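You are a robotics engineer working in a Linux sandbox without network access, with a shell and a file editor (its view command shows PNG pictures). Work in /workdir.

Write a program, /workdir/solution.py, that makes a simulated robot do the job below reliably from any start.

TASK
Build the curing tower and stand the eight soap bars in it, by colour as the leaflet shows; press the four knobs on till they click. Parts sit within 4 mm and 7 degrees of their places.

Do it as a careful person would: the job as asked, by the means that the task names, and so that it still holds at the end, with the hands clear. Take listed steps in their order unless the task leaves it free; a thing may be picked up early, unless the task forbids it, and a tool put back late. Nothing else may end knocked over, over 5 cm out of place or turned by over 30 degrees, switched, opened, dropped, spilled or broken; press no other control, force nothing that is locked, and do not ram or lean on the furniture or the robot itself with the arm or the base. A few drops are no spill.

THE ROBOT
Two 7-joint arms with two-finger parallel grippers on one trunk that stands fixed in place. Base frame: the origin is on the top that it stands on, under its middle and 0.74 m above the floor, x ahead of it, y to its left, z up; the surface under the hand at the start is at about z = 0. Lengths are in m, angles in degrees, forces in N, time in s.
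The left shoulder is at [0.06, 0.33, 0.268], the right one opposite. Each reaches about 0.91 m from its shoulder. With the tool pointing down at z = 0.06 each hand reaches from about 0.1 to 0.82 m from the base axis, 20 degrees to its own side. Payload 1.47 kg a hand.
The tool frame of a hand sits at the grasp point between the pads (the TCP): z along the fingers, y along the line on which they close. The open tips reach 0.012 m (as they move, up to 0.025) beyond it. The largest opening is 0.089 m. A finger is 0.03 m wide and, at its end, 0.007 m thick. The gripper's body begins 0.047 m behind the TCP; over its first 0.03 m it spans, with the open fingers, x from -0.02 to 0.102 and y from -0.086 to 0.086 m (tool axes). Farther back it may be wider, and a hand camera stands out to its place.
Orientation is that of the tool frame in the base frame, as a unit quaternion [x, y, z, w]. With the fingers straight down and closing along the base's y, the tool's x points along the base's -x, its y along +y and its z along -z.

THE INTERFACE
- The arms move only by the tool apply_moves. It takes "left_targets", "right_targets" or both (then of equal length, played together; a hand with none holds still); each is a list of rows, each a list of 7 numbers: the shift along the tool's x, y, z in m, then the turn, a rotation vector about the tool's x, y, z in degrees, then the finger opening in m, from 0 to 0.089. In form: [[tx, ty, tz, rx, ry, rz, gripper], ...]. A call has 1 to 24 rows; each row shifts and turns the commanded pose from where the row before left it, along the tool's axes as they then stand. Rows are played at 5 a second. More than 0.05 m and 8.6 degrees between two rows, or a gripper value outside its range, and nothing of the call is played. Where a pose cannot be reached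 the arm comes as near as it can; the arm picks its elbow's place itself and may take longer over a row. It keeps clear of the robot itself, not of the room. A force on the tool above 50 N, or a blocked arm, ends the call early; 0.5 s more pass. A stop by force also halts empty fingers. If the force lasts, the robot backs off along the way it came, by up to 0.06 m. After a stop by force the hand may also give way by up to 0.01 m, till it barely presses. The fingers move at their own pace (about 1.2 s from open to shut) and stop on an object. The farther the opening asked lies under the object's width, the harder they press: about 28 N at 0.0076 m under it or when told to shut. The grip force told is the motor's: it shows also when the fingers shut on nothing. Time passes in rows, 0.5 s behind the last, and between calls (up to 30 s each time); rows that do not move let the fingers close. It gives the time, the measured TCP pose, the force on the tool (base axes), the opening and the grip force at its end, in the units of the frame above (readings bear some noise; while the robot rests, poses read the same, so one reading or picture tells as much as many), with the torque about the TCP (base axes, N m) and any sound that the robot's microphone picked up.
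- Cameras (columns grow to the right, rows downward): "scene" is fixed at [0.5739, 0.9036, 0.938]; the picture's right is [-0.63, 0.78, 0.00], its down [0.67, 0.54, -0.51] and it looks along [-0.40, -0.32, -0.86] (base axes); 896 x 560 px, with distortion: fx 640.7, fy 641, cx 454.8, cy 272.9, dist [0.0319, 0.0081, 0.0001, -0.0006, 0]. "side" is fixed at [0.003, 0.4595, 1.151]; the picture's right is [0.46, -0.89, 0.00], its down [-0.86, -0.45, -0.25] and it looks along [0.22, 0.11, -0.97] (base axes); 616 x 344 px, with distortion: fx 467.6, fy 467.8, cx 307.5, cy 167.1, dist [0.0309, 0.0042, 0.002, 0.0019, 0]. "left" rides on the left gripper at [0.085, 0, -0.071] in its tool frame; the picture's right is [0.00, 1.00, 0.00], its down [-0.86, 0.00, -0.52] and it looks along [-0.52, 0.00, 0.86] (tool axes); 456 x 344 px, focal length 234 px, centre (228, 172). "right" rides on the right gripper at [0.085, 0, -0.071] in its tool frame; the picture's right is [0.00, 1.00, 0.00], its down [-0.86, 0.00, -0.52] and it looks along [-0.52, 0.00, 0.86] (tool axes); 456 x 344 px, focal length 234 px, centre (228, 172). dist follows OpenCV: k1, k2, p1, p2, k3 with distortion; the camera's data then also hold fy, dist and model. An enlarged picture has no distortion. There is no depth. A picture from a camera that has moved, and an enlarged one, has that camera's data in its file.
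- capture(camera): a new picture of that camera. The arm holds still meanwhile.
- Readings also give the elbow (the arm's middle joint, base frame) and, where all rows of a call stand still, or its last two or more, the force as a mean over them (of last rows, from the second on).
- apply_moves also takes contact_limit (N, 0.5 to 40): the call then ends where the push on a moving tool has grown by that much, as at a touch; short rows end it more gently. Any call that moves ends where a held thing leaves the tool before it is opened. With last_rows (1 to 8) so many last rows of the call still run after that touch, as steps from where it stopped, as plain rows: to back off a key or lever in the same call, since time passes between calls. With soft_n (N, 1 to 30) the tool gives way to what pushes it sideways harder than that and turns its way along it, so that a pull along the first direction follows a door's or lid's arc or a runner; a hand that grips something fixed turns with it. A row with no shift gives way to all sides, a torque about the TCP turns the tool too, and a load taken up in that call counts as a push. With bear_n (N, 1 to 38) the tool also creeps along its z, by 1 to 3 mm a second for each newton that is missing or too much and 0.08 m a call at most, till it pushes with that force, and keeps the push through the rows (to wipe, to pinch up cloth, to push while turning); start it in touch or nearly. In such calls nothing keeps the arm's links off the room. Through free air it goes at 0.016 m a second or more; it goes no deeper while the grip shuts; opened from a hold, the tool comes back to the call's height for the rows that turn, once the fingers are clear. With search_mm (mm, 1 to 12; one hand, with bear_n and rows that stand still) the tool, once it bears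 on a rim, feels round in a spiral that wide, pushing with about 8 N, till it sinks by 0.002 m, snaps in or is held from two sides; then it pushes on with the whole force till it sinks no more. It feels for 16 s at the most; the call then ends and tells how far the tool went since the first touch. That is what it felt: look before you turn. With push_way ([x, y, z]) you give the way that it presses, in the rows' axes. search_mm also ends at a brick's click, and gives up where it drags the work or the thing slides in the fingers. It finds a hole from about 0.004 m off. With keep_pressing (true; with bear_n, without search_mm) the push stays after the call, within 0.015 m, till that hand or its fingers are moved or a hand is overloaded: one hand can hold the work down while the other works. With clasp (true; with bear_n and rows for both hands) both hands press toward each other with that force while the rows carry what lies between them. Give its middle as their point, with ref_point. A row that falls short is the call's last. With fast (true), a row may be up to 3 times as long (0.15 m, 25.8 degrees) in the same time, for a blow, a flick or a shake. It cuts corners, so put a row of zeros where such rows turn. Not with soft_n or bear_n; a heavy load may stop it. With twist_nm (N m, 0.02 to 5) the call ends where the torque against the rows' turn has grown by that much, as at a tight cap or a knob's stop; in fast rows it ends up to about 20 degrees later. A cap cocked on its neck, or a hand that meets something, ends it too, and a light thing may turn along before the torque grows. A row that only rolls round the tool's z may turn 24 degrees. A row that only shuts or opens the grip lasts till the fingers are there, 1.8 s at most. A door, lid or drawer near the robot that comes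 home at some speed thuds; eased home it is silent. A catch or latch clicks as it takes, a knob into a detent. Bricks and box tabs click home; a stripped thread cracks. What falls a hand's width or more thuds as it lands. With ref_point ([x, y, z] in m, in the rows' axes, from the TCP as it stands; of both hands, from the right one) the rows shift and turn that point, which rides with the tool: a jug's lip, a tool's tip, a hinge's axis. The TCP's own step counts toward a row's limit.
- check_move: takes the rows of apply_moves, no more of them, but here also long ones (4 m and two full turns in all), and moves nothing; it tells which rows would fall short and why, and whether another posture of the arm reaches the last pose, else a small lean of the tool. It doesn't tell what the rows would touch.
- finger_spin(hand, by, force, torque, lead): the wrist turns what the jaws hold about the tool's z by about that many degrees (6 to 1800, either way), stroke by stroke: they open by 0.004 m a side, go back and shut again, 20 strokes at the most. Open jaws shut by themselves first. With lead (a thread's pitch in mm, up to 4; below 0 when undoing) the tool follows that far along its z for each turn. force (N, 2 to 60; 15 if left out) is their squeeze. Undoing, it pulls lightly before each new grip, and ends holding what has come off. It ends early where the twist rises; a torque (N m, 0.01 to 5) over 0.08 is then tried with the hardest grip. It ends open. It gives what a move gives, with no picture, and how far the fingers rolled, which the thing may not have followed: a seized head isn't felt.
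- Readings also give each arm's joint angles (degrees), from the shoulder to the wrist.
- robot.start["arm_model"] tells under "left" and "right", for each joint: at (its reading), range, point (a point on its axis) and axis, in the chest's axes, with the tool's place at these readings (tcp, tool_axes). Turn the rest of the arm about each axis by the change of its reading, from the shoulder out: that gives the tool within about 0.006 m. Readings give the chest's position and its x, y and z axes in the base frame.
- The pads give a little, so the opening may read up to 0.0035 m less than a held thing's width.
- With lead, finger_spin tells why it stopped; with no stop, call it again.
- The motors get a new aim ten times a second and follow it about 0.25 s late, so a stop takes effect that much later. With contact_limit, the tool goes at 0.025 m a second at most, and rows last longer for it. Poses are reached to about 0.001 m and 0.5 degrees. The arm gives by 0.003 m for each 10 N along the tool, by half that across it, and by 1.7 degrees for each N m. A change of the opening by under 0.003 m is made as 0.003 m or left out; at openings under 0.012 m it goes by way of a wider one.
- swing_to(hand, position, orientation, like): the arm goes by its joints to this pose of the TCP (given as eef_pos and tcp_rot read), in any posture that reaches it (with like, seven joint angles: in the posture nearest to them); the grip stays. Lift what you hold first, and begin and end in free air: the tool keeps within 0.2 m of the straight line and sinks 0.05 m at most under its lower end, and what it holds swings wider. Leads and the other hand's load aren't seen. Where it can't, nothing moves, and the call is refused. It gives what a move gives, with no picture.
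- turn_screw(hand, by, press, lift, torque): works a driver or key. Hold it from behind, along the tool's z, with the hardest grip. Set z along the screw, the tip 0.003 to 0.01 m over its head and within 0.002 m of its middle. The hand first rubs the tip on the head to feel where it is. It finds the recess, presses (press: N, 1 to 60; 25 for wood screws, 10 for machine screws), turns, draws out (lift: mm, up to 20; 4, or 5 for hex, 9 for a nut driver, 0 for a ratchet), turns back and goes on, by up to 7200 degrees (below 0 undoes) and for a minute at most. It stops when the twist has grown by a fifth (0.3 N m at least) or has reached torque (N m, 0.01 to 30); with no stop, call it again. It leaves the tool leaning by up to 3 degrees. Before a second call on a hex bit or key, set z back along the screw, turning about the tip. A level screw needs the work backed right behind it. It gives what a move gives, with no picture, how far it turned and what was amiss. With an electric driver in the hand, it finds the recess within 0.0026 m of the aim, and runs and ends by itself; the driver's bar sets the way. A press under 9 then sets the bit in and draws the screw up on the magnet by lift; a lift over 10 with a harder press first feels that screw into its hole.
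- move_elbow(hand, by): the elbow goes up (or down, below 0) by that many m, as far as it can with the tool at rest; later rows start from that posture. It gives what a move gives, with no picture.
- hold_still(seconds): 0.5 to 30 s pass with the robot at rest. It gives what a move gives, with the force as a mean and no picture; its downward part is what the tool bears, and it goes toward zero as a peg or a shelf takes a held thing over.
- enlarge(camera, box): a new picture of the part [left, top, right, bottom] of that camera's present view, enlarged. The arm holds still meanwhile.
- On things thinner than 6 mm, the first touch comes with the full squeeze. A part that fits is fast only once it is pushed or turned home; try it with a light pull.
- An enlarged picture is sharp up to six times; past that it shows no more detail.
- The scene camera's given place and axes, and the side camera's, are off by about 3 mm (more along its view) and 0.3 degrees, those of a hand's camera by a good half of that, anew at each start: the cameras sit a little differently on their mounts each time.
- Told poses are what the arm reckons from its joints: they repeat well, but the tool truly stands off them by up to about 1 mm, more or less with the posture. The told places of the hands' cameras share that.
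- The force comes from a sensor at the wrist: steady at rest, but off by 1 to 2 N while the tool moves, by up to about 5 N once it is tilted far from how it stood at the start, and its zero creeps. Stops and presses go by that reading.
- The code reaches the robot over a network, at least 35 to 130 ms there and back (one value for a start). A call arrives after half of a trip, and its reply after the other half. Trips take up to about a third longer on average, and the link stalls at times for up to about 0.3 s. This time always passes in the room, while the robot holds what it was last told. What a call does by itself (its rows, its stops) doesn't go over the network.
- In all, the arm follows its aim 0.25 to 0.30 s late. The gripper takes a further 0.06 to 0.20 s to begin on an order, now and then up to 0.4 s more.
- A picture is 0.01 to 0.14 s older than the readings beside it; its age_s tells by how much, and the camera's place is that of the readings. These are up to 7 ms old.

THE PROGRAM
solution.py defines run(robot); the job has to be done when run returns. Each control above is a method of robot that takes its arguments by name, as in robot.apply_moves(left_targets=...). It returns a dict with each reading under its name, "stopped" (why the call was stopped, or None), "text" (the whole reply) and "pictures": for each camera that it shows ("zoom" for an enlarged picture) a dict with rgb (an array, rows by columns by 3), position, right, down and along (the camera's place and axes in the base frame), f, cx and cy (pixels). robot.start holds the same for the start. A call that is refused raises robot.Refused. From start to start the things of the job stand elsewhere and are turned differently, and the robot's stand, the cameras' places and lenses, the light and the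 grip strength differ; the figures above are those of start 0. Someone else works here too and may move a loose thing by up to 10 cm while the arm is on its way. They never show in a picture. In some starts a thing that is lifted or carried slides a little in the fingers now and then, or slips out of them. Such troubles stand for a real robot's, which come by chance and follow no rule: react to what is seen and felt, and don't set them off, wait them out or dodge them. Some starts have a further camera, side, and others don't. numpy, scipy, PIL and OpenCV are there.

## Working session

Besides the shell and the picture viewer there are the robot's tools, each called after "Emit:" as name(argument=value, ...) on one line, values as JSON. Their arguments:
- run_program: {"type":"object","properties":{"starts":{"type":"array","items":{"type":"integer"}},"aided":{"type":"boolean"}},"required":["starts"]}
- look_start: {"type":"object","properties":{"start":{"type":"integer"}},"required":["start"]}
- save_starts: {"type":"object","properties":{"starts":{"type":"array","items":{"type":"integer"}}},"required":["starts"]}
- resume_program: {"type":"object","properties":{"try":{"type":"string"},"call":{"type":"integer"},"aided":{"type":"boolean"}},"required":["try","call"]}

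Start 0 reads:
time_s: 0.0
left_eef_pos: [0.0681, 0.7304, 0.3441]
left_tcp_rot: [-0.001, 1.0, 0.0, 0.0]
left_wrist_force: [0.0, 0.0, 0.0]
left_wrist_torque: [0.0, 0.0, 0.0]
left_grip_width: 0.0887
left_grip_force: 0.0
left_joint angles: [-86.9, -15.1, -1.7, 113.6, -0.5, 81.6, 91.6]
left_elbow: [0.057, 0.304, 0.565]
right_eef_pos: [0.4632, 0.009, 0.289]
right_tcp_rot: [0.0, 1.0, 0.0, 0.002]
right_wrist_force: [0.0, 0.0, 0.0]
right_wrist_torque: [0.0, 0.0, 0.0]
right_grip_width: 0.0887
right_grip_force: 0.0
right_joint angles: [30.3, 9.5, 10.8, 95.4, -2.0, 75.1, -138.6]
right_elbow: [0.141, -0.2708, 0.5481]
chest position: [-0.0001, -0.0, 0.2679]
chest axes: [[1.0, -0.0004, 0.0], [0.0004, 1.0, 0.0], [0.0, 0.0, 1.0]]
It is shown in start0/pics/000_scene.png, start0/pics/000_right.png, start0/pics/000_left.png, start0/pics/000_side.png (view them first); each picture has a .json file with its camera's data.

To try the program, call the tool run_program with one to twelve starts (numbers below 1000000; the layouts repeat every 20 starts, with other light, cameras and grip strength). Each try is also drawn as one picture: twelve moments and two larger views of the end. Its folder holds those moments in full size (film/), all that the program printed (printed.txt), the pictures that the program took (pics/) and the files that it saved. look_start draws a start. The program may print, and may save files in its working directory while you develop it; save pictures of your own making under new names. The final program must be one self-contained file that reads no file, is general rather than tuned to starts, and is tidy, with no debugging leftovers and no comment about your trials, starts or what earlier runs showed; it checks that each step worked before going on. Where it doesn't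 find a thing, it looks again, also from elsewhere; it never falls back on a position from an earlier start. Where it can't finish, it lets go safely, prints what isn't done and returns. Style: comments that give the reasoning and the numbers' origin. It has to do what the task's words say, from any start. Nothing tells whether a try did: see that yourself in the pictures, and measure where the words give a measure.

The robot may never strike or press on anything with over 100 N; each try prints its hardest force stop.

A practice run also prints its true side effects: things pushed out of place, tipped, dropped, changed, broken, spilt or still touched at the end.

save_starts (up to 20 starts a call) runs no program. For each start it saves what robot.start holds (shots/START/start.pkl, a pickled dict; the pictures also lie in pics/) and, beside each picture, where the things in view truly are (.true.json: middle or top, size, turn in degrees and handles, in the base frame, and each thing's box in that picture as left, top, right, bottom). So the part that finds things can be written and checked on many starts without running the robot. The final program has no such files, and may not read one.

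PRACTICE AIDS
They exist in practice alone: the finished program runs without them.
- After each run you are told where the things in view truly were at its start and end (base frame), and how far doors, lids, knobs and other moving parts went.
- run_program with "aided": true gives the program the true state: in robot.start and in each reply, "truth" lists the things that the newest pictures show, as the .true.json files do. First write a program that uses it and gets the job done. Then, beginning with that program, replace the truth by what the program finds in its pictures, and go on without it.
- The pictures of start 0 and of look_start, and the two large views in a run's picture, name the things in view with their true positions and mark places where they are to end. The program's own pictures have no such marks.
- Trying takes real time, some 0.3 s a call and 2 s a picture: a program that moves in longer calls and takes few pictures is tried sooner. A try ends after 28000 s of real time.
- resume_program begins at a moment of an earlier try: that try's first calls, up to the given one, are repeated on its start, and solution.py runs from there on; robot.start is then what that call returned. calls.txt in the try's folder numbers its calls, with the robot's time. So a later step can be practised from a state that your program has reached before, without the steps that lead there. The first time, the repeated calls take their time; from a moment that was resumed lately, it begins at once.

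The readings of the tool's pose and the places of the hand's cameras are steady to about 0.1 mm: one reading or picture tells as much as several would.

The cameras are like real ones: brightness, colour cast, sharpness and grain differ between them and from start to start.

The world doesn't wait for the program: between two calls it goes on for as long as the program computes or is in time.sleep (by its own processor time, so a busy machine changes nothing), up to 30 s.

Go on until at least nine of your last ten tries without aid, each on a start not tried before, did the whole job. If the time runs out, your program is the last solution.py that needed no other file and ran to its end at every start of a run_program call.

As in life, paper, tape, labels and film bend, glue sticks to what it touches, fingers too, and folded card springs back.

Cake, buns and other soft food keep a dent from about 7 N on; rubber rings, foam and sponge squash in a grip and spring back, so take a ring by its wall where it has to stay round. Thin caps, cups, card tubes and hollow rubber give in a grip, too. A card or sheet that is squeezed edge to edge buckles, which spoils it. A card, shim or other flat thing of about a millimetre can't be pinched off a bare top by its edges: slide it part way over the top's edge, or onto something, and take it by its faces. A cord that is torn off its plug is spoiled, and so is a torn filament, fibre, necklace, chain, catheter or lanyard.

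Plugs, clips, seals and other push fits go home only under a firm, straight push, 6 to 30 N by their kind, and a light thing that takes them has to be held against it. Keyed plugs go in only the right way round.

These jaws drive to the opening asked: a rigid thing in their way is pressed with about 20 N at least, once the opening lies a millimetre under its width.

```bash
cd /workdir; ls -laR . | head -100; nproc; free -g; python3 -c "import cv2, scipy, numpy; print(cv2.__version__, scipy.__version__, numpy.__version__)"; python3 --version
```

```text
.:
total 16
drwxr-xr-x  4 agent agent 4096 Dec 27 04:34 .
drwxr-xr-x 22 root  root  4096 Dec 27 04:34 ..
drwxr-xr-x  2 agent agent 4096 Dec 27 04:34 pics
drwxr-xr-x  3 agent agent 4096 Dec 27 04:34 start0

./pics:
total 8
drwxr-xr-x 2 agent agent 4096 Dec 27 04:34 .
drwxr-xr-x 4 agent agent 4096 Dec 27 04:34 ..

./start0:
total 12
drwxr-xr-x 3 agent agent 4096 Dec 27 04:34 .
drwxr-xr-x 4 agent agent 4096 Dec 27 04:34 ..
drwxr-xr-x 2 agent agent 4096 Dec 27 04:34 pics

./start0/pics:
total 1468
drwxr-xr-x 2 agent agent   4096 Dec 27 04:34 .
drwxr-xr-x 3 agent agent   4096 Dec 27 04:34 ..
-rw-r--r-- 1 agent agent    196 Jan  1  1970 000_left.json
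-rw-r--r-- 1 agent agent 220187 Jan  1  1970 000_left.png
-rw-r--r-- 1 agent agent    191 Jan  1  1970 000_right.json
-rw-r--r-- 1 agent agent 192930 Jan  1  1970 000_right.png
-rw-r--r-- 1 agent agent    272 Jan  1  1970 000_scene.json
-rw-r--r-- 1 agent agent 728548 Jan  1  1970 000_scene.png
-rw-r--r-- 1 agent agent    270 Jan  1  1970 000_side.json
-rw-r--r-- 1 agent agent 327983 Jan  1  1970 000_side.png
2
               total        used        free      shared  buff/cache   available
Mem:               3           0           3           0           0           3
Swap:              0           0           0
4.12.0 1.16.1 2.3.5
Python 3.13.15
```

View /workdir/start0/pics/000_scene.png

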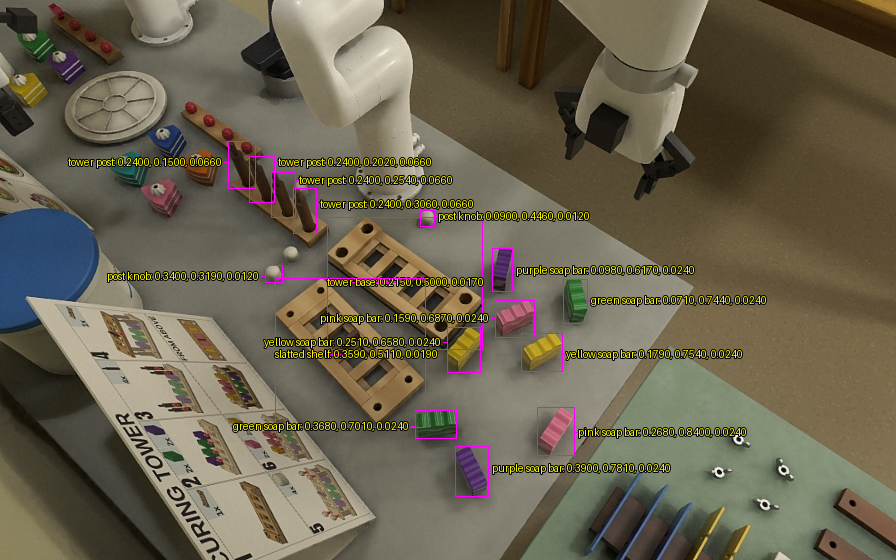

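View /workdir/start0/pics/000_right.png

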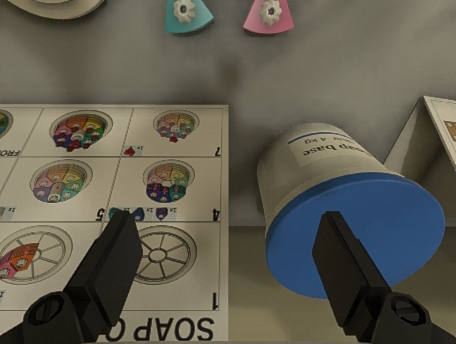

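View /workdir/start0/pics/000_left.png

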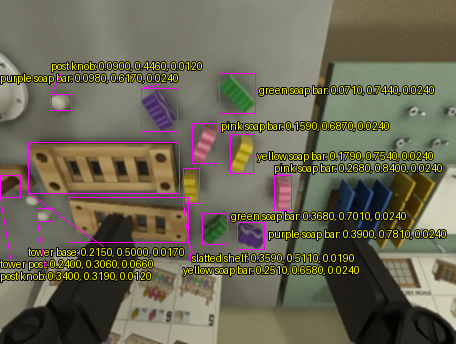

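View /workdir/start0/pics/000_side.png

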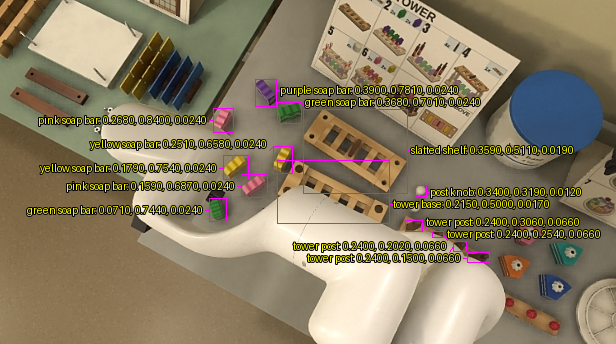

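Emit:
save_starts(starts=[0,1,2,3,4,5,6,7,8,9,10,11,12,13,14,15,16,17,18,19])

```text
shots/0: start.pkl, pics/000_scene.true.json, pics/000_right.true.json, pics/000_left.true.json, pics/000_side.true.json
shots/1: start.pkl, pics/000_scene.true.json, pics/000_right.true.json, pics/000_left.true.json, pics/000_side.true.json
shots/2: start.pkl, pics/000_scene.true.json, pics/000_right.true.json, pics/000_left.true.json, pics/000_side.true.json
shots/3: start.pkl, pics/000_scene.true.json, pics/000_right.true.json, pics/000_left.true.json, pics/000_side.true.json
shots/4: start.pkl, pics/000_scene.true.json, pics/000_right.true.json, pics/000_left.true.json, pics/000_side.true.json
shots/5: start.pkl, pics/000_scene.true.json, pics/000_right.true.json, pics/000_left.true.json, pics/000_side.true.json
shots/6: start.pkl, pics/000_scene.true.json, pics/000_right.true.json, pics/000_left.true.json, pics/000_side.true.json
shots/7: start.pkl, pics/000_scene.true.json, pics/000_right.true.json, pics/000_left.true.json, pics/000_side.true.json
shots/8: start.pkl, pics/000_scene.true.json, pics/000_right.true.json, pics/000_left.true.json, pics/000_side.true.json
shots/9: start.pkl, pics/000_scene.true.json, pics/000_right.true.json, pics/000_left.true.json, pics/000_side.true.json
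shots/10: start.pkl, pics/000_scene.true.json, pics/000_right.true.json, pics/000_left.true.json, pics/000_side.true.json
shots/11: start.pkl, pics/000_scene.true.json, pics/000_right.true.json, pics/000_left.true.json, pics/000_side.true.json
shots/12: start.pkl, pics/000_scene.true.json, pics/000_right.true.json, pics/000_left.true.json, pics/000_side.true.json
shots/13: start.pkl, pics/000_scene.true.json, pics/000_right.true.json, pics/000_left.true.json, pics/000_side.true.json
shots/14: start.pkl, pics/000_scene.true.json, pics/000_right.true.json, pics/000_left.true.json, pics/000_side.true.json
shots/15: start.pkl, pics/000_scene.true.json, pics/000_right.true.json, pics/000_left.true.json, pics/000_side.true.json
shots/16: start.pkl, pics/000_scene.true.json, pics/000_right.true.json, pics/000_left.true.json, pics/000_side.true.json
shots/17: start.pkl, pics/000_scene.true.json, pics/000_right.true.json, pics/000_left.true.json, pics/000_side.true.json
shots/18: start.pkl, pics/000_scene.true.json, pics/000_right.true.json, pics/000_left.true.json, pics/000_side.true.json
shots/19: start.pkl, pics/000_scene.true.json, pics/000_right.true.json, pics/000_left.true.json, pics/000_side.true.json
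```

```bash
cd /workdir; cat start0/pics/*.json
```

```text
{"position": [-0.0178, 0.7295, 0.4151], "right": [-0.0028, 1.0, 0.0002], "down": [0.8557, 0.0023, 0.5173], "along": [0.5173, 0.0015, -0.8557], "f": 234.1, "cx": 228.0, "cy": 172.0, "age_s": 0.041}{"position": [0.3782, 0.0095, 0.359], "right": [-0.0019, 1.0, -0.0004], "down": [0.8542, 0.0018, 0.52], "along": [0.52, 0.0006, -0.8542], "f": 234.1, "cx": 228.0, "cy": 172.0, "age_s": 0.037}{"position": [0.5739, 0.9036, 0.938], "right": [-0.632, 0.775, 0.0], "down": [0.6659, 0.543, -0.5116], "along": [-0.3965, -0.3233, -0.8592], "f": 640.7, "cx": 454.8, "cy": 272.9, "fy": 641.0, "dist": [0.0319, 0.0081, 0.0001, -0.0006, 0], "model": "radial", "age_s": 0.114}{"position": [0.003, 0.4595, 1.151], "right": [0.4606, -0.8876, 0.0], "down": [-0.8601, -0.4463, -0.247], "along": [0.2193, 0.1138, -0.969], "f": 467.6, "cx": 307.5, "cy": 167.1, "fy": 467.8, "dist": [0.0309, 0.0042, 0.002, 0.0019, 0], "model": "radial", "age_s": 0.055}
```

```bash
cd /workdir; ls -R shots/0; cat shots/0/pics/000_scene.true.json; echo; cat shots/0/pics/000_left.true.json; python3 -c "
import pickle
s=pickle.load(open('shots/0/start.pkl','rb'))
for k,v in s.items():
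    if k=='pictures':
        for c,p in v.items(): print(c,{a:(b.shape if a=='rgb' else b) for a,b in p.items()})
    else: print(k,v)
"
```

```text
shots/0:
pics
start.pkl

shots/0/pics:
000_left.json
000_left.png
000_left.true.json
000_right.json
000_right.png
000_right.true.json
000_scene.json
000_scene.png
000_scene.true.json
000_side.json
000_side.png
000_side.true.json
{"time_s": 0.0, "things": [{"name": "tower base", "centre": [0.215, 0.5, 0.017], "size": [0.256, 0.1, 0.034], "yaw": -90.0, "tilt": 0, "foot_top_z": [0.0, 0.034], "box": [327, 217, 482, 349]}, {"name": "slatted shelf", "centre": [0.359, 0.511, 0.019], "size": [0.252, 0.096, 0.038], "yaw": -97.0, "tilt": 0, "foot_top_z": [0.0, 0.038], "box": [275, 278, 425, 427]}, {"name": "tower post", "centre": [0.24, 0.306, 0.066], "size": [0.02, 0.02, 0.12], "yaw": -90.0, "tilt": 0, "foot_top_z": [0.006, 0.126], "box": [293, 188, 316, 233]}, {"name": "tower post", "centre": [0.24, 0.254, 0.066], "size": [0.02, 0.02, 0.12], "yaw": -90.0, "tilt": 0, "foot_top_z": [0.006, 0.126], "box": [271, 172, 295, 217]}, {"name": "tower post", "centre": [0.24, 0.202, 0.066], "size": [0.02, 0.02, 0.12], "yaw": -90.0, "tilt": 0, "foot_top_z": [0.006, 0.126], "box": [249, 156, 274, 202]}, {"name": "tower post", "centre": [0.24, 0.15, 0.066], "size": [0.02, 0.02, 0.12], "yaw": -90.0, "tilt": 0, "foot_top_z": [0.006, 0.126], "box": [228, 141, 255, 188]}, {"name": "purple soap bar", "centre": [0.098, 0.617, 0.024], "size": [0.022, 0.056, 0.048], "yaw": -63.0, "tilt": 0, "foot_top_z": [0.0, 0.048], "box": [492, 248, 512, 291]}, {"name": "green soap bar", "centre": [0.368, 0.701, 0.024], "size": [0.022, 0.056, 0.048], "yaw": -133.0, "tilt": 0, "foot_top_z": [0.0, 0.048], "box": [415, 410, 456, 438]}, {"name": "green soap bar", "centre":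 [0.071, 0.744, 0.024], "size": [0.022, 0.056, 0.048], "yaw": 135.0, "tilt": 0, "foot_top_z": [0.0, 0.048], "box": [563, 279, 587, 323]}, {"name": "purple soap bar", "centre": [0.39, 0.781, 0.024], "size": [0.022, 0.056, 0.048], "yaw": 155.0, "tilt": 0, "foot_top_z": [0.0, 0.048], "box": [455, 446, 488, 496]}, {"name": "yellow soap bar", "centre": [0.179, 0.754, 0.024], "size": [0.022, 0.056, 0.048], "yaw": -112.0, "tilt": 0, "foot_top_z": [0.0, 0.048], "box": [521, 333, 562, 371]}, {"name": "pink soap bar", "centre": [0.268, 0.84, 0.024], "size": [0.022, 0.056, 0.048], "yaw": -87.0, "tilt": 0, "foot_top_z": [0.0, 0.048], "box": [537, 407, 574, 455]}, {"name": "pink soap bar", "centre": [0.159, 0.687, 0.024], "size": [0.022, 0.056, 0.048], "yaw": -115.0, "tilt": 0, "foot_top_z": [0.0, 0.048], "box": [495, 300, 534, 337]}, {"name": "yellow soap bar", "centre": [0.251, 0.658, 0.024], "size": [0.022, 0.056, 0.048], "yaw": -89.0, "tilt": 0, "foot_top_z": [0.0, 0.048], "box": [447, 327, 480, 372]}, {"name": "post knob", "centre": [0.09, 0.446, 0.012], "size": [0.023, 0.023, 0.023], "yaw": 23.0, "tilt": 0, "foot_top_z": [0.0, 0.023], "box": [420, 210, 434, 226]}, {"name": "post knob", "centre": [0.34, 0.319, 0.012], "size": [0.023, 0.023, 0.023], "yaw": -11.0, "tilt": 0, "foot_top_z": [0.0, 0.023], "box": [265, 265, 282, 282]}]}
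{"time_s": 0.0, "things": [{"name": "tower base", "centre": [0.215, 0.5, 0.017], "size": [0.256, 0.1, 0.034], "yaw": -90.0, "tilt": 0, "foot_top_z": [0.0, 0.034], "box": [28, 142, 179, 193]}, {"name": "slatted shelf", "centre": [0.359, 0.511, 0.019], "size": [0.252, 0.096, 0.038], "yaw": -97.0, "tilt": 0, "foot_top_z": [0.0, 0.038], "box": [69, 197, 188, 242]}, {"name": "tower post", "centre": [0.24, 0.306, 0.066], "size": [0.02, 0.02, 0.12], "yaw": -90.0, "tilt": 0, "foot_top_z": [0.006, 0.126], "box": [0, 175, 20, 197]}, {"name": "tower post", "centre": [0.24, 0.254, 0.066], "size": [0.02, 0.02, 0.12], "yaw": -90.0, "tilt": 0, "foot_top_z": [0.006, 0.126]}, {"name": "tower post", "centre": [0.24, 0.202, 0.066], "size": [0.02, 0.02, 0.12], "yaw": -90.0, "tilt": 0, "foot_top_z": [0.006, 0.126]}, {"name": "tower post", "centre": [0.24, 0.15, 0.066], "size": [0.02, 0.02, 0.12], "yaw": -90.0, "tilt": 0, "foot_top_z": [0.006, 0.126]}, {"name": "purple soap bar", "centre": [0.098, 0.617, 0.024], "size": [0.022, 0.056, 0.048], "yaw": -63.0, "tilt": 0, "foot_top_z": [0.0, 0.048], "box": [141, 88, 177, 131]}, {"name": "green soap bar", "centre": [0.368, 0.701, 0.024], "size": [0.022, 0.056, 0.048], "yaw": -133.0, "tilt": 0, "foot_top_z": [0.0, 0.048], "box": [202, 213, 227, 244]}, {"name": "green soap bar", "centre": [0.071, 0.744, 0.024], "size": [0.022, 0.056, 0.048], "yaw": 135.0, "tilt": 0, "foot_top_z": [0.0, 0.048], "box": [219, 73, 255, 113]}, {"name": "purple soap bar", "centre": [0.39, 0.781, 0.024], "size": [0.022, 0.056, 0.048], "yaw": 155.0, "tilt": 0, "foot_top_z": [0.0, 0.048], "box": [237, 222, 264, 249]}, {"name": "yellow soap bar", "centre": [0.179, 0.754, 0.024], "size": [0.022, 0.056, 0.048], "yaw": -112.0, "tilt": 0, "foot_top_z": [0.0, 0.048], "box": [230, 134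, 253, 173]}, {"name": "pink soap bar", "centre": [0.268, 0.84, 0.024], "size": [0.022, 0.056, 0.048], "yaw": -87.0, "tilt": 0, "foot_top_z": [0.0, 0.048], "box": [274, 175, 291, 210]}, {"name": "pink soap bar", "centre": [0.159, 0.687, 0.024], "size": [0.022, 0.056, 0.048], "yaw": -115.0, "tilt": 0, "foot_top_z": [0.0, 0.048], "box": [192, 123, 217, 163]}, {"name": "yellow soap bar", "centre": [0.251, 0.658, 0.024], "size": [0.022, 0.056, 0.048], "yaw": -89.0, "tilt": 0, "foot_top_z": [0.0, 0.048], "box": [183, 168, 199, 203]}, {"name": "post knob", "centre": [0.09, 0.446, 0.012], "size": [0.023, 0.023, 0.023], "yaw": 23.0, "tilt": 0, "foot_top_z": [0.0, 0.023], "box": [51, 94, 71, 110]}, {"name": "post knob", "centre": [0.34, 0.319, 0.012], "size": [0.023, 0.023, 0.023], "yaw": -11.0, "tilt": 0, "foot_top_z": [0.0, 0.023], "box": [37, 208, 53, 221]}]}stopped None
text time_s: 0.0
left_eef_pos: [0.0681, 0.7304, 0.3441]
left_tcp_rot: [-0.001, 1.0, 0.0, 0.0]
left_wrist_force: [0.0, 0.0, 0.0]
left_wrist_torque: [0.0, 0.0, 0.0]
left_grip_width: 0.0887
left_grip_force: 0.0
left_joint angles: [-86.9, -15.1, -1.7, 113.6, -0.5, 81.6, 91.6]
left_elbow: [0.057, 0.304, 0.565]
right_eef_pos: [0.4632, 0.009, 0.289]
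right_tcp_rot: [0.0, 1.0, 0.0, 0.002]
right_wrist_force: [0.0, 0.0, 0.0]
right_wrist_torque: [0.0, 0.0, 0.0]
right_grip_width: 0.0887
right_grip_force: 0.0
right_joint angles: [30.3, 9.5, 10.8, 95.4, -2.0, 75.1, -138.6]
right_elbow: [0.141, -0.2708, 0.5481]
chest position: [-0.0001, -0.0, 0.2679]
chest axes: [[1.0, -0.0004, 0.0], [0.0004, 1.0, 0.0], [0.0, 0.0, 1.0]]
time_s 0.0
left_eef_pos [0.0681, 0.7304, 0.3441]
left_tcp_rot [-0.001, 1.0, 0.0, 0.0]
left_wrist_force [0.0, 0.0, 0.0]
left_wrist_torque [0.0, 0.0, 0.0]
left_grip_width 0.0887
left_grip_force 0.0
left_joint angles [-86.9, -15.1, -1.7, 113.6, -0.5, 81.6, 91.6]
left_elbow [0.057, 0.304, 0.565]
right_eef_pos [0.4632, 0.009, 0.289]
right_tcp_rot [0.0, 1.0, 0.0, 0.002]
right_wrist_force [0.0, 0.0, 0.0]
right_wrist_torque [0.0, 0.0, 0.0]
right_grip_width 0.0887
right_grip_force 0.0
right_joint angles [30.3, 9.5, 10.8, 95.4, -2.0, 75.1, -138.6]
right_elbow [0.141, -0.2708, 0.5481]
chest position [-0.0001, -0.0, 0.2679]
chest axes [[1.0, -0.0004, 0.0], [0.0004, 1.0, 0.0], [0.0, 0.0, 1.0]]
scene {'position': array([0.5739, 0.9036, 0.938 ]), 'right': array([-0.632,  0.775,  0.   ]), 'down': array([ 0.6659,  0.543 , -0.5116]), 'along': array([-0.3965, -0.3233, -0.8592]), 'f': 640.7, 'cx': 454.8, 'cy': 272.9, 'fy': 641.0, 'dist': array([ 0.0319,  0.0081,  0.0001, -0.0006,  0.    ]), 'model': 'radial', 'age_s': 0.114, 'rgb': (560, 896, 3)}
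right {'position': array([0.3782, 0.0095, 0.359 ]), 'right': array([-1.9e-03,  1.0e+00, -4.0e-04]), 'down': array([0.8542, 0.0018, 0.52  ]), 'along': array([ 5.200e-01,  6.000e-04, -8.542e-01]), 'f': 234.1, 'cx': 228.0, 'cy': 172.0, 'age_s': 0.037, 'rgb': (344, 456, 3)}
left {'position': array([-0.0178,  0.7295,  0.4151]), 'right': array([-2.8e-03,  1.0e+00,  2.0e-04]), 'down': array([0.8557, 0.0023, 0.5173]), 'along': array([ 0.5173,  0.0015, -0.8557]), 'f': 234.1, 'cx': 228.0, 'cy': 172.0, 'age_s': 0.041, 'rgb': (344, 456, 3)}
side {'position': array([0.003 , 0.4595, 1.151 ]), 'right': array([ 0.4606, -0.8876,  0.    ]), 'down': array([-0.8601, -0.4463, -0.247 ]), 'along': array([ 0.2193,  0.1138, -0.969 ]), 'f': 467.6, 'cx': 307.5, 'cy': 167.1, 'fy': 467.8, 'dist': array([0.0309, 0.0042, 0.002 , 0.0019, 0.    ]), 'model': 'radial', 'age_s': 0.055, 'rgb': (344, 616, 3)}
arm_model {'left': {'at': [-86.9, -15.12, -1.69, 113.55, -0.46, 81.56, 91.63], 'range': [[-175.0, 175.0], [-116.0, 118.0], [-175.0, 175.0], [-3.0, 181.0], [-175.0, 175.0], [-95.0, 178.0], [-175.0, 175.0]], 'point': [[0.06, 0.33, 0.0], [0.06, 0.33, 0.0], [0.0559, 0.2537, 0.2829], [0.0571, 0.3044, 0.2966], [0.0658, 0.6544, 0.3229], [0.0658, 0.6544, 0.3229], [0.0678, 0.7304, 0.2259]], 'axis': [[0.0, 0.0, -1.0], [-0.9985, 0.054, 0.0], [0.0141, 0.2604, -0.9654], [-0.9996, 0.0255, -0.0077], [-0.0264, -0.9888, 0.1469], [-0.9996, 0.0267, 0.0002], [0.0002, 0.0001, 1.0]], 'slides': [False, False, False, False, False, False, False], 'tcp': [0.0678, 0.7304, 0.0761], 'tool_axes': [[-1.0, -0.0017, 0.0002], [-0.0017, 1.0, -0.0001], [-0.0002, -0.0001, -1.0]]}, 'right': {'at': [30.3, 9.55, 10.83, 95.45, -1.99, 75.09, -138.56], 'range': [[-175.0, 175.0], [-116.0, 118.0], [-175.0, 175.0], [-3.0, 181.0], [-175.0, 175.0], [-95.0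, 178.0], [-175.0, 175.0]], 'point': [[0.06, -0.33, 0.0], [0.06, -0.33, 0.0], [0.102, -0.3055, 0.289], [0.1409, -0.2713, 0.2804], [0.4056, -0.0409, 0.2677], [0.4056, -0.0409, 0.2677], [0.4628, 0.0094, 0.1708]], 'axis': [[0.0, 0.0, 1.0], [-0.5045, 0.8634, 0.0], [0.1432, 0.0837, 0.9862], [-0.6554, 0.7546, 0.0311], [0.7246, 0.6399, -0.2557], [-0.6624, 0.7491, -0.0024], [0.0028, -0.0008, -1.0]], 'slides': [False, False, False, False, False, False, False], 'tcp': [0.4632, 0.0093, 0.021], 'tool_axes': [[-1.0, -0.0008, -0.0028], [-0.0008, 1.0, -0.0008], [0.0028, -0.0008, -1.0]]}}
```

View /workdir/shots/0/pics/000_scene.png

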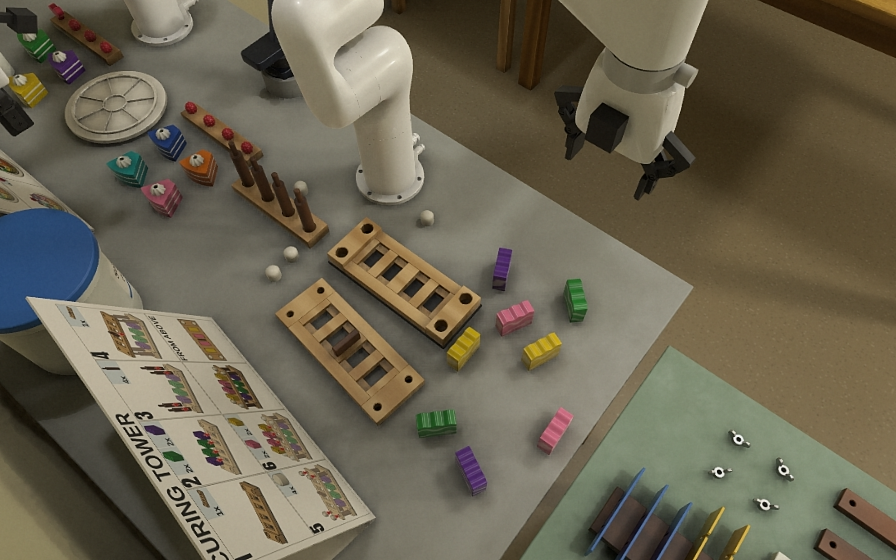

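```bash
cd /workdir; mkdir -p dev; cat > dev/mont.py <<'E'
import cv2, numpy as np, sys, os
def mont(files, cols, out, scale=1.0, labels=None):
    ims=[]
    for i,f in enumerate(files):
        im=cv2.imread(f) if isinstance(f,str) else f
        if im is None: im=np.zeros((100,100,3),np.uint8)
        im=cv2.resize(im,None,fx=scale,fy=scale,interpolation=cv2.INTER_AREA if scale<1 else cv2.INTER_CUBIC)
        if labels: cv2.putText(im,str(labels[i]),(5,20),0,0.7,(0,255,255),2)
        ims.append(im)
    h=max(i.shape[0] for i in ims); w=max(i.shape[1] for i in ims)
    rows=(len(ims)+cols-1)//cols
    M=np.zeros((rows*h,cols*w,3),np.uint8)
    for k,im in enumerate(ims):
        r,c=divmod(k,cols); M[r*h:r*h+im.shape[0],c*w:c*w+im.shape[1]]=im
    cv2.imwrite(out,M)
if __name__=='__main__':
    for j in range(0,20,6):
        ids=list(range(j,min(j+6,20)))
        mont([f'shots/{i}/pics/000_scene.png' for i in ids],2,f'dev/m_scene{j}.png',0.9,ids)
E
python3 dev/mont.py; python3 - <<'E'
import json,pickle,glob
for i in range(20):
    s=pickle.load(open(f'/workdir/shots/{i}/start.pkl','rb'))
    T={}
    for f in glob.glob(f'/workdir/shots/{i}/pics/*.true.json'):
        for t in json.load(open(f))['things']:
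            T[(t['name'],tuple(t['centre']))]=t
    print('==',i,s['left_eef_pos'],s['right_eef_pos'],list(s['pictures']),s['pictures']['scene']['position'],s['pictures']['scene']['rgb'].shape)
    for n in ['tower base','slatted shelf','tower post','post knob']:
        print('  ',n,[(t['centre'][:2],t['yaw']) for k,t in T.items() if k[0]==n], [t['foot_top_z'] for k,t in T.items() if k[0]==n][:1])
    print('   soap',[(k[0].split()[0],t['centre'][:2]) for k,t in T.items() if 'soap' in k[0]])
    print('   other',set(k[0] for k in T if 'soap' not in k[0])-{'tower base','slatted shelf','tower post','post knob'})
E
```

```text
== 0 [0.0681, 0.7304, 0.3441] [0.4632, 0.009, 0.289] ['scene', 'right', 'left', 'side'] [0.5739 0.9036 0.938 ] (560, 896, 3)
   tower base [([0.215, 0.5], -90.0)] [[0.0, 0.034]]
   slatted shelf [([0.359, 0.511], -97.0)] [[0.0, 0.038]]
   tower post [([0.24, 0.306], -90.0), ([0.24, 0.254], -90.0), ([0.24, 0.202], -90.0), ([0.24, 0.15], -90.0)] [[0.006, 0.126]]
   post knob [([0.09, 0.446], 23.0), ([0.34, 0.319], -11.0)] [[0.0, 0.023]]
   soap [('purple', [0.098, 0.617]), ('green', [0.368, 0.701]), ('green', [0.071, 0.744]), ('purple', [0.39, 0.781]), ('yellow', [0.179, 0.754]), ('pink', [0.268, 0.84]), ('pink', [0.159, 0.687]), ('yellow', [0.251, 0.658])]
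   other set()
== 1 [0.0684, 0.7303, 0.3078] [0.4627, 0.0088, 0.3209] ['scene', 'right', 'left', 'side'] [0.2301 1.0492 0.753 ] (560, 896, 3)
   tower base [([0.213, 0.293], -92.0)] [[0.0, 0.034]]
   slatted shelf [([0.375, 0.29], 106.0)] [[0.0, 0.038]]
   tower post [([0.21, 0.114], -82.0), ([0.217, 0.062], -82.0), ([0.224, 0.011], -82.0), ([0.231, -0.041], -82.0)] [[0.006, 0.126]]
   post knob [([0.417, 0.117], 23.0), ([0.295, -0.048], 150.0)] [[0.0, 0.023]]
   soap [('purple', [0.003, 0.429]), ('green', [0.364, 0.49]), ('green', [0.061, 0.516]), ('purple', [0.321, 0.558]), ('yellow', [0.198, 0.49]), ('pink', [0.372, 0.638]), ('pink', [0.17, 0.549]), ('yellow', [0.279, 0.461])]
   other set()
== 2 [0.0687, 0.7304, 0.2464] [0.4629, 0.011, 0.3286] ['scene', 'right', 'left', 'side'] [0.6017 0.8813 0.8332] (560, 896, 3)
   tower base [([0.203, 0.412], -93.0)] [[0.0, 0.034]]
   slatted shelf [([0.369, 0.382], -98.0)] [[0.0, 0.038]]
   tower post [([0.25, 0.213], -83.0), ([0.257, 0.162], -83.0), ([0.263, 0.11], -83.0), ([0.269, 0.058], -83.0)] [[0.006, 0.126]]
   post knob [([0.159, 0.114], 142.0), ([0.075, 0.185], -177.0)] [[0.0, 0.023]]
   soap [('purple', [0.081, 0.511]), ('green', [0.377, 0.618]), ('green', [0.213, 0.693]), ('purple', [0.298, 0.623]), ('yellow', [0.085, 0.612]), ('pink', [0.371, 0.712]), ('pink', [0.14, 0.692]), ('yellow', [0.201, 0.601])]
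   other set()
== 3 [0.0682, 0.7306, 0.3548] [0.3845, 0.0734, 0.3122] ['scene', 'right', 'left', 'side'] [0.5995 0.7741 0.8619] (560, 896, 3)
   tower base [([0.224, 0.396], 84.0)] [[0.0, 0.034]]
   slatted shelf [([0.385, 0.509], 89.0)] [[0.0, 0.038]]
   tower post [([0.201, 0.209], -96.0), ([0.195, 0.157], -96.0), ([0.19, 0.105], -96.0), ([0.184, 0.054], -96.0)] [[0.006, 0.126]]
   post knob [([0.259, 0.223], 54.0), ([0.321, 0.297], 2.0)] [[0.0, 0.023]]
   soap [('purple', [0.02, 0.497]), ('green', [0.2, 0.681]), ('green', [0.178, 0.748]), ('purple', [0.319, 0.668]), ('yellow', [0.102, 0.565]), ('pink', [0.29, 0.73]), ('pink', [0.131, 0.667]), ('yellow', [0.258, 0.58])]
   other set()
== 4 [0.0688, 0.7299, 0.2932] [0.4629, 0.0104, 0.3174] ['scene', 'right', 'left', 'side'] [0.3657 0.9179 0.9598] (560, 896, 3)
   tower base [([0.243, 0.391], -93.0)] [[0.0, 0.034]]
   slatted shelf [([0.403, 0.537], 94.0)] [[0.0, 0.038]]
   tower post [([0.288, 0.189], -118.0), ([0.264, 0.144], -118.0), ([0.239, 0.098], -118.0), ([0.215, 0.052], -118.0)] [[0.006, 0.126]]
   post knob [([0.106, 0.421], -73.0), ([0.102, 0.207], 177.0)] [[0.0, 0.023]]
   soap [('purple', [0.13, 0.526]), ('green', [0.208, 0.577]), ('green', [0.047, 0.724]), ('purple', [0.297, 0.638]), ('yellow', [0.087, 0.612]), ('pink', [0.258, 0.704]), ('pink', [0.178, 0.652]), ('yellow', [0.302, 0.555])]
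   other set()
== 5 [0.069, 0.7306, 0.3156] [0.4619, 0.0311, 0.3139] ['scene', 'right', 'left', 'side'] [ 0.331  -0.5379  0.6865] (560, 896, 3)
   tower base [([0.215, 0.2], -90.0)] [[0.0, 0.034]]
   slatted shelf [([0.381, 0.207], -96.0)] [[0.0, 0.038]]
   tower post [([0.26, 0.007], -94.0), ([0.256, -0.044], -94.0), ([0.252, -0.096], -94.0), ([0.248, -0.148], -94.0)] [[0.006, 0.126]]
   post knob [([0.05, -0.161], 11.0), ([0.338, 0.031], -24.0)] [[0.0, 0.023]]
   soap [('purple', [0.201, 0.375]), ('green', [0.413, 0.441]), ('green', [0.165, 0.547]), ('purple', [0.268, 0.447]), ('yellow', [0.155, 0.426]), ('pink', [0.357, 0.539]), ('pink', [0.188, 0.489]), ('yellow', [0.315, 0.383])]
   other set()
== 6 [0.3614, 0.5293, 0.346] [0.463, 0.0, 0.3194] ['scene', 'right', 'left', 'side'] [ 0.08   -0.0714  1.0269] (560, 896, 3)
   tower base [([0.207, 0.298], -91.0)] [[0.0, 0.034]]
   slatted shelf [([0.343, 0.3], -90.0)] [[0.0, 0.038]]
   tower post [([0.21, 0.103], -72.0), ([0.226, 0.054], -72.0), ([0.242, 0.004], -72.0), ([0.258, -0.045], -72.0)] [[0.006, 0.126]]
   post knob [([0.408, 0.119], -46.0), ([0.043, 0.121], -9.0)] [[0.0, 0.023]]
   soap [('purple', [0.076, 0.425]), ('green', [0.378, 0.458]), ('green', [0.062, 0.609]), ('purple', [0.366, 0.551]), ('yellow', [0.212, 0.525]), ('pink', [0.274, 0.582]), ('pink', [0.157, 0.59]), ('yellow', [0.301, 0.5])]
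   other set()
== 7 [0.0684, 0.7305, 0.2973] [0.4339, -0.3301, 0.297] ['scene', 'right', 'left', 'side'] [0.5579 0.9373 0.8729] (560, 896, 3)
   tower base [([0.196, 0.39], -94.0)] [[0.0, 0.034]]
   slatted shelf [([0.385, 0.385], -96.0)] [[0.0, 0.038]]
   tower post [([0.23, 0.199], -91.0), ([0.229, 0.147], -91.0), ([0.228, 0.095], -91.0), ([0.228, 0.043], -91.0)] [[0.006, 0.126]]
   post knob [([-0.026, 0.162], -147.0), ([0.369, 0.169], -169.0)] [[0.0, 0.023]]
   soap [('purple', [0.115, 0.582]), ('green', [0.332, 0.626]), ('green', [0.15, 0.679]), ('purple', [0.306, 0.706]), ('yellow', [0.207, 0.608]), ('pink', [0.425, 0.722]), ('pink', [0.237, 0.702]), ('yellow', [0.33, 0.564])]
   other set()
== 8 [0.0688, 0.7301, 0.3192] [0.4575, 0.0684, 0.2496] ['scene', 'right', 'left', 'side'] [0.5914 0.9552 0.7705] (560, 896, 3)
   tower base [([0.21, 0.392], -81.0)] [[0.0, 0.034]]
   slatted shelf [([0.347, 0.4], -89.0)] [[0.0, 0.038]]
   tower post [([0.246, 0.205], -96.0), ([0.241, 0.154], -96.0), ([0.236, 0.102], -96.0), ([0.231, 0.05], -96.0)] [[0.006, 0.126]]
   post knob [([0.064, 0.516], 71.0), ([0.306, 0.157], -100.0)] [[0.0, 0.023]]
   soap [('purple', [0.161, 0.57]), ('green', [0.315, 0.578]), ('green', [0.117, 0.655]), ('purple', [0.356, 0.669]), ('yellow', [0.073, 0.578]), ('pink', [0.355, 0.737]), ('pink', [0.238, 0.566]), ('yellow', [0.371, 0.59])]
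   other set()
== 9 [0.0678, 0.73, 0.3539] [0.4623, 0.0255, 0.2485] ['scene', 'right', 'left', 'side'] [0.5286 1.016  0.7257] (560, 896, 3)
   tower base [([0.232, 0.412], -90.0)] [[0.0, 0.034]]
   slatted shelf [([0.397, 0.393], 91.0)] [[0.0, 0.038]]
   tower post [([0.213, 0.215], -89.0), ([0.214, 0.163], -89.0), ([0.216, 0.111], -89.0), ([0.217, 0.059], -89.0)] [[0.006, 0.126]]
   post knob [([0.084, 0.165], -70.0), ([0.136, 0.431], 56.0)] [[0.0, 0.023]]
   soap [('purple', [0.092, 0.583]), ('green', [0.384, 0.598]), ('green', [0.101, 0.686]), ('purple', [0.33, 0.665]), ('yellow', [0.251, 0.601]), ('pink', [0.413, 0.654]), ('pink', [0.21, 0.665]), ('yellow', [0.32, 0.555])]
   other set()
== 10 [0.0685, 0.7302, 0.2529] [0.3884, 0.0498, 0.3363] ['scene', 'right', 'left', 'side'] [0.5593 0.7097 0.8988] (560, 896, 3)
   tower base [([0.221, 0.296], -87.0)] [[0.0, 0.034]]
   slatted shelf [([0.363, 0.283], -90.0)] [[0.0, 0.038]]
   tower post [([0.233, 0.11], -94.0), ([0.229, 0.058], -94.0), ([0.225, 0.007], -94.0), ([0.221, -0.045], -94.0)] [[0.006, 0.126]]
   post knob [([0.118, 0.16], -9.0), ([0.008, 0.135], 67.0)] [[0.0, 0.023]]
   soap [('purple', [0.113, 0.445]), ('green', [0.26, 0.471]), ('green', [0.093, 0.589]), ('purple', [0.345, 0.575]), ('yellow', [0.189, 0.529]), ('pink', [0.266, 0.565]), ('pink', [0.192, 0.571]), ('yellow', [0.345, 0.45])]
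   other set()
== 11 [0.0683, 0.7303, 0.2786] [0.3837, 0.0768, 0.3358] ['scene', 'right', 'left', 'side'] [0.3634 1.0232 0.789 ] (560, 896, 3)
   tower base [([0.199, 0.412], 100.0)] [[0.0, 0.034]]
   slatted shelf [([0.39, 0.367], -80.0)] [[0.0, 0.038]]
   tower post [([0.242, 0.23], -89.0), ([0.242, 0.178], -89.0), ([0.243, 0.126], -89.0), ([0.243, 0.074], -89.0)] [[0.006, 0.126]]
   post knob [([0.314, 0.196], -34.0), ([0.163, 0.221], 63.0)] [[0.0, 0.023]]
   soap [('purple', [0.237, 0.578]), ('green', [0.382, 0.622]), ('green', [0.159, 0.729]), ('purple', [0.292, 0.658]), ('yellow', [0.197, 0.625]), ('pink', [0.338, 0.721]), ('pink', [0.057, 0.627]), ('yellow', [0.352, 0.55])]
   other set()
== 12 [0.068, 0.7303, 0.3538] [0.3865, 0.0631, 0.2939] ['scene', 'right', 'left', 'side'] [ 0.3081 -0.4508  0.6096] (560, 896, 3)
   tower base [([0.206, 0.305], -85.0)] [[0.0, 0.034]]
   slatted shelf [([0.357, 0.296], -80.0)] [[0.0, 0.038]]
   tower post [([0.257, 0.096], -90.0), ([0.256, 0.044], -90.0), ([0.256, -0.008], -90.0), ([0.256, -0.06], -90.0)] [[0.006, 0.126]]
   post knob [([0.2, 0.04], 158.0), ([0.102, 0.223], -101.0)] [[0.0, 0.023]]
   soap [('purple', [0.087, 0.431]), ('green', [0.399, 0.539]), ('green', [0.119, 0.522]), ('purple', [0.292, 0.538]), ('yellow', [0.221, 0.52]), ('pink', [0.323, 0.615]), ('pink', [0.188, 0.579]), ('yellow', [0.371, 0.458])]
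   other set()
== 13 [0.0683, 0.7306, 0.354] [0.4625, 0.0121, 0.3389] ['scene', 'right', 'left', 'side'] [0.4685 0.9671 0.7997] (560, 896, 3)
   tower base [([0.215, 0.3], -90.0)] [[0.0, 0.034]]
   slatted shelf [([0.367, 0.306], -95.0)] [[0.0, 0.038]]
   tower post [([0.237, 0.121], -113.0), ([0.217, 0.073], -113.0), ([0.197, 0.025], -113.0), ([0.176, -0.023], -113.0)] [[0.006, 0.126]]
   post knob [([-0.041, 0.064], -172.0), ([0.026, 0.176], 1.0)] [[0.0, 0.023]]
   soap [('purple', [0.04, 0.481]), ('green', [0.255, 0.556]), ('green', [0.111, 0.535]), ('purple', [0.395, 0.598]), ('yellow', [0.188, 0.492]), ('pink', [0.339, 0.523]), ('pink', [0.12, 0.588]), ('yellow', [0.263, 0.473])]
   other set()
== 14 [0.0683, 0.7299, 0.3412] [0.4911, 0.0033, 0.3484] ['scene', 'right', 'left', 'side'] [0.2445 1.171  0.8413] (560, 896, 3)
   tower base [([0.215, 0.5], -90.0)] [[0.0, 0.034]]
   slatted shelf [([0.356, 0.509], -84.0)] [[0.0, 0.038]]
   tower post [([0.246, 0.321], -90.0), ([0.246, 0.269], -90.0), ([0.246, 0.217], -90.0), ([0.246, 0.165], -90.0)] [[0.006, 0.126]]
   post knob [([0.306, 0.282], -15.0), ([0.446, 0.317], -169.0)] [[0.0, 0.023]]
   soap [('purple', [0.063, 0.57]), ('green', [0.403, 0.689]), ('green', [0.13, 0.794]), ('purple', [0.358, 0.785]), ('yellow', [0.108, 0.685]), ('pink', [0.28, 0.751]), ('pink', [0.066, 0.757]), ('yellow', [0.202, 0.697])]
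   other set()
== 15 [0.0688, 0.73, 0.3074] [0.4543, 0.0865, 0.2955] ['scene', 'right', 'left', 'side'] [-0.1078  0.0322  0.7865] (560, 896, 3)
   tower base [([0.214, 0.197], -87.0)] [[0.0, 0.034]]
   slatted shelf [([0.348, 0.148], -87.0)] [[0.0, 0.038]]
   tower post [([0.123, -0.007], -63.0), ([0.146, -0.054], -63.0), ([0.169, -0.1], -63.0), ([0.193, -0.147], -63.0)] [[0.006, 0.126]]
   post knob [([0.297, -0.018], -95.0), ([0.12, 0.184], -74.0)] [[0.0, 0.023]]
   soap [('purple', [0.183, 0.363]), ('green', [0.389, 0.35]), ('green', [0.109, 0.544]), ('purple', [0.328, 0.468]), ('yellow', [0.116, 0.415]), ('pink', [0.257, 0.539]), ('pink', [0.219, 0.492]), ('yellow', [0.284, 0.417])]
   other set()
== 16 [0.0695, 0.7302, 0.2676] [0.4622, 0.0197, 0.2918] ['scene', 'right', 'left', 'side'] [0.6056 0.7655 0.9136] (560, 896, 3)
   tower base [([0.215, 0.4], -90.0)] [[0.0, 0.034]]
   slatted shelf [([0.348, 0.409], -81.0)] [[0.0, 0.038]]
   tower post [([0.275, 0.219], -97.0), ([0.268, 0.167], -97.0), ([0.261, 0.115], -97.0), ([0.255, 0.064], -97.0)] [[0.006, 0.126]]
   post knob [([0.157, 0.201], -92.0), ([0.371, 0.1], 63.0)] [[0.0, 0.023]]
   soap [('purple', [0.192, 0.567]), ('green', [0.356, 0.628]), ('green', [0.087, 0.687]), ('purple', [0.336, 0.679]), ('yellow', [0.101, 0.534]), ('pink', [0.336, 0.731]), ('pink', [0.169, 0.716]), ('yellow', [0.209, 0.613])]
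   other set()
== 17 [0.0684, 0.7305, 0.3538] [0.3872, 0.0582, 0.3136] ['scene', 'right', 'left', 'side'] [0.5587 0.96   0.6999] (560, 896, 3)
   tower base [([0.205, 0.297], -87.0)] [[0.0, 0.034]]
   slatted shelf [([0.341, 0.273], -96.0)] [[0.0, 0.038]]
   tower post [([0.218, 0.12], -85.0), ([0.223, 0.069], -85.0), ([0.227, 0.017], -85.0), ([0.232, -0.035], -85.0)] [[0.006, 0.126]]
   post knob [([0.38, 0.447], 78.0), ([0.395, 0.007], 45.0)] [[0.0, 0.023]]
   soap [('purple', [0.027, 0.47]), ('green', [0.389, 0.51]), ('green', [0.209, 0.636]), ('purple', [0.162, 0.473]), ('yellow', [0.188, 0.534]), ('pink', [0.343, 0.606]), ('pink', [0.063, 0.58]), ('yellow', [0.299, 0.483])]
   other set()
== 18 [0.0686, 0.7304, 0.3218] [0.4631, -0.0002, 0.2858] ['scene', 'right', 'left', 'side'] [0.5543 0.8184 0.9715] (560, 896, 3)
   tower base [([0.123, 0.578], -175.0)] [[0.0, 0.034]]
   slatted shelf [([0.351, 0.491], -98.0)] [[0.0, 0.038]]
   tower post [([0.245, 0.315], -77.0), ([0.257, 0.265], -77.0), ([0.268, 0.214], -77.0), ([0.28, 0.163], -77.0)] [[0.006, 0.126]]
   post knob [([0.13, 0.484], 135.0), ([0.159, 0.299], 97.0)] [[0.0, 0.023]]
   soap [('purple', [0.232, 0.677]), ('green', [0.376, 0.706]), ('green', [0.109, 0.768]), ('purple', [0.392, 0.777]), ('yellow', [0.127, 0.709]), ('pink', [0.312, 0.792]), ('pink', [0.187, 0.763]), ('yellow', [0.344, 0.654])]
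   other set()
== 19 [0.0687, 0.7302, 0.2802] [0.4632, 0.0095, 0.2865] ['scene', 'right', 'left', 'side'] [0.6186 1.2996 0.9658] (560, 896, 3)
   tower base [([0.215, 0.4], -90.0)] [[0.0, 0.034]]
   slatted shelf [([0.402, 0.298], -93.0)] [[0.0, 0.038]]
   tower post [([0.233, 0.213], -84.0), ([0.238, 0.161], -84.0), ([0.244, 0.11], -84.0), ([0.25, 0.058], -84.0)] [[0.006, 0.126]]
   post knob [([0.089, 0.511], 66.0), ([0.074, 0.127], 77.0)] [[0.0, 0.023]]
   soap [('purple', [0.021, 0.614]), ('green', [0.385, 0.591]), ('green', [0.12, 0.73]), ('purple', [0.254, 0.73]), ('yellow', [0.133, 0.593]), ('pink', [0.46, 0.687]), ('pink', [0.207, 0.678]), ('yellow', [0.288, 0.589])]
   other set()
```

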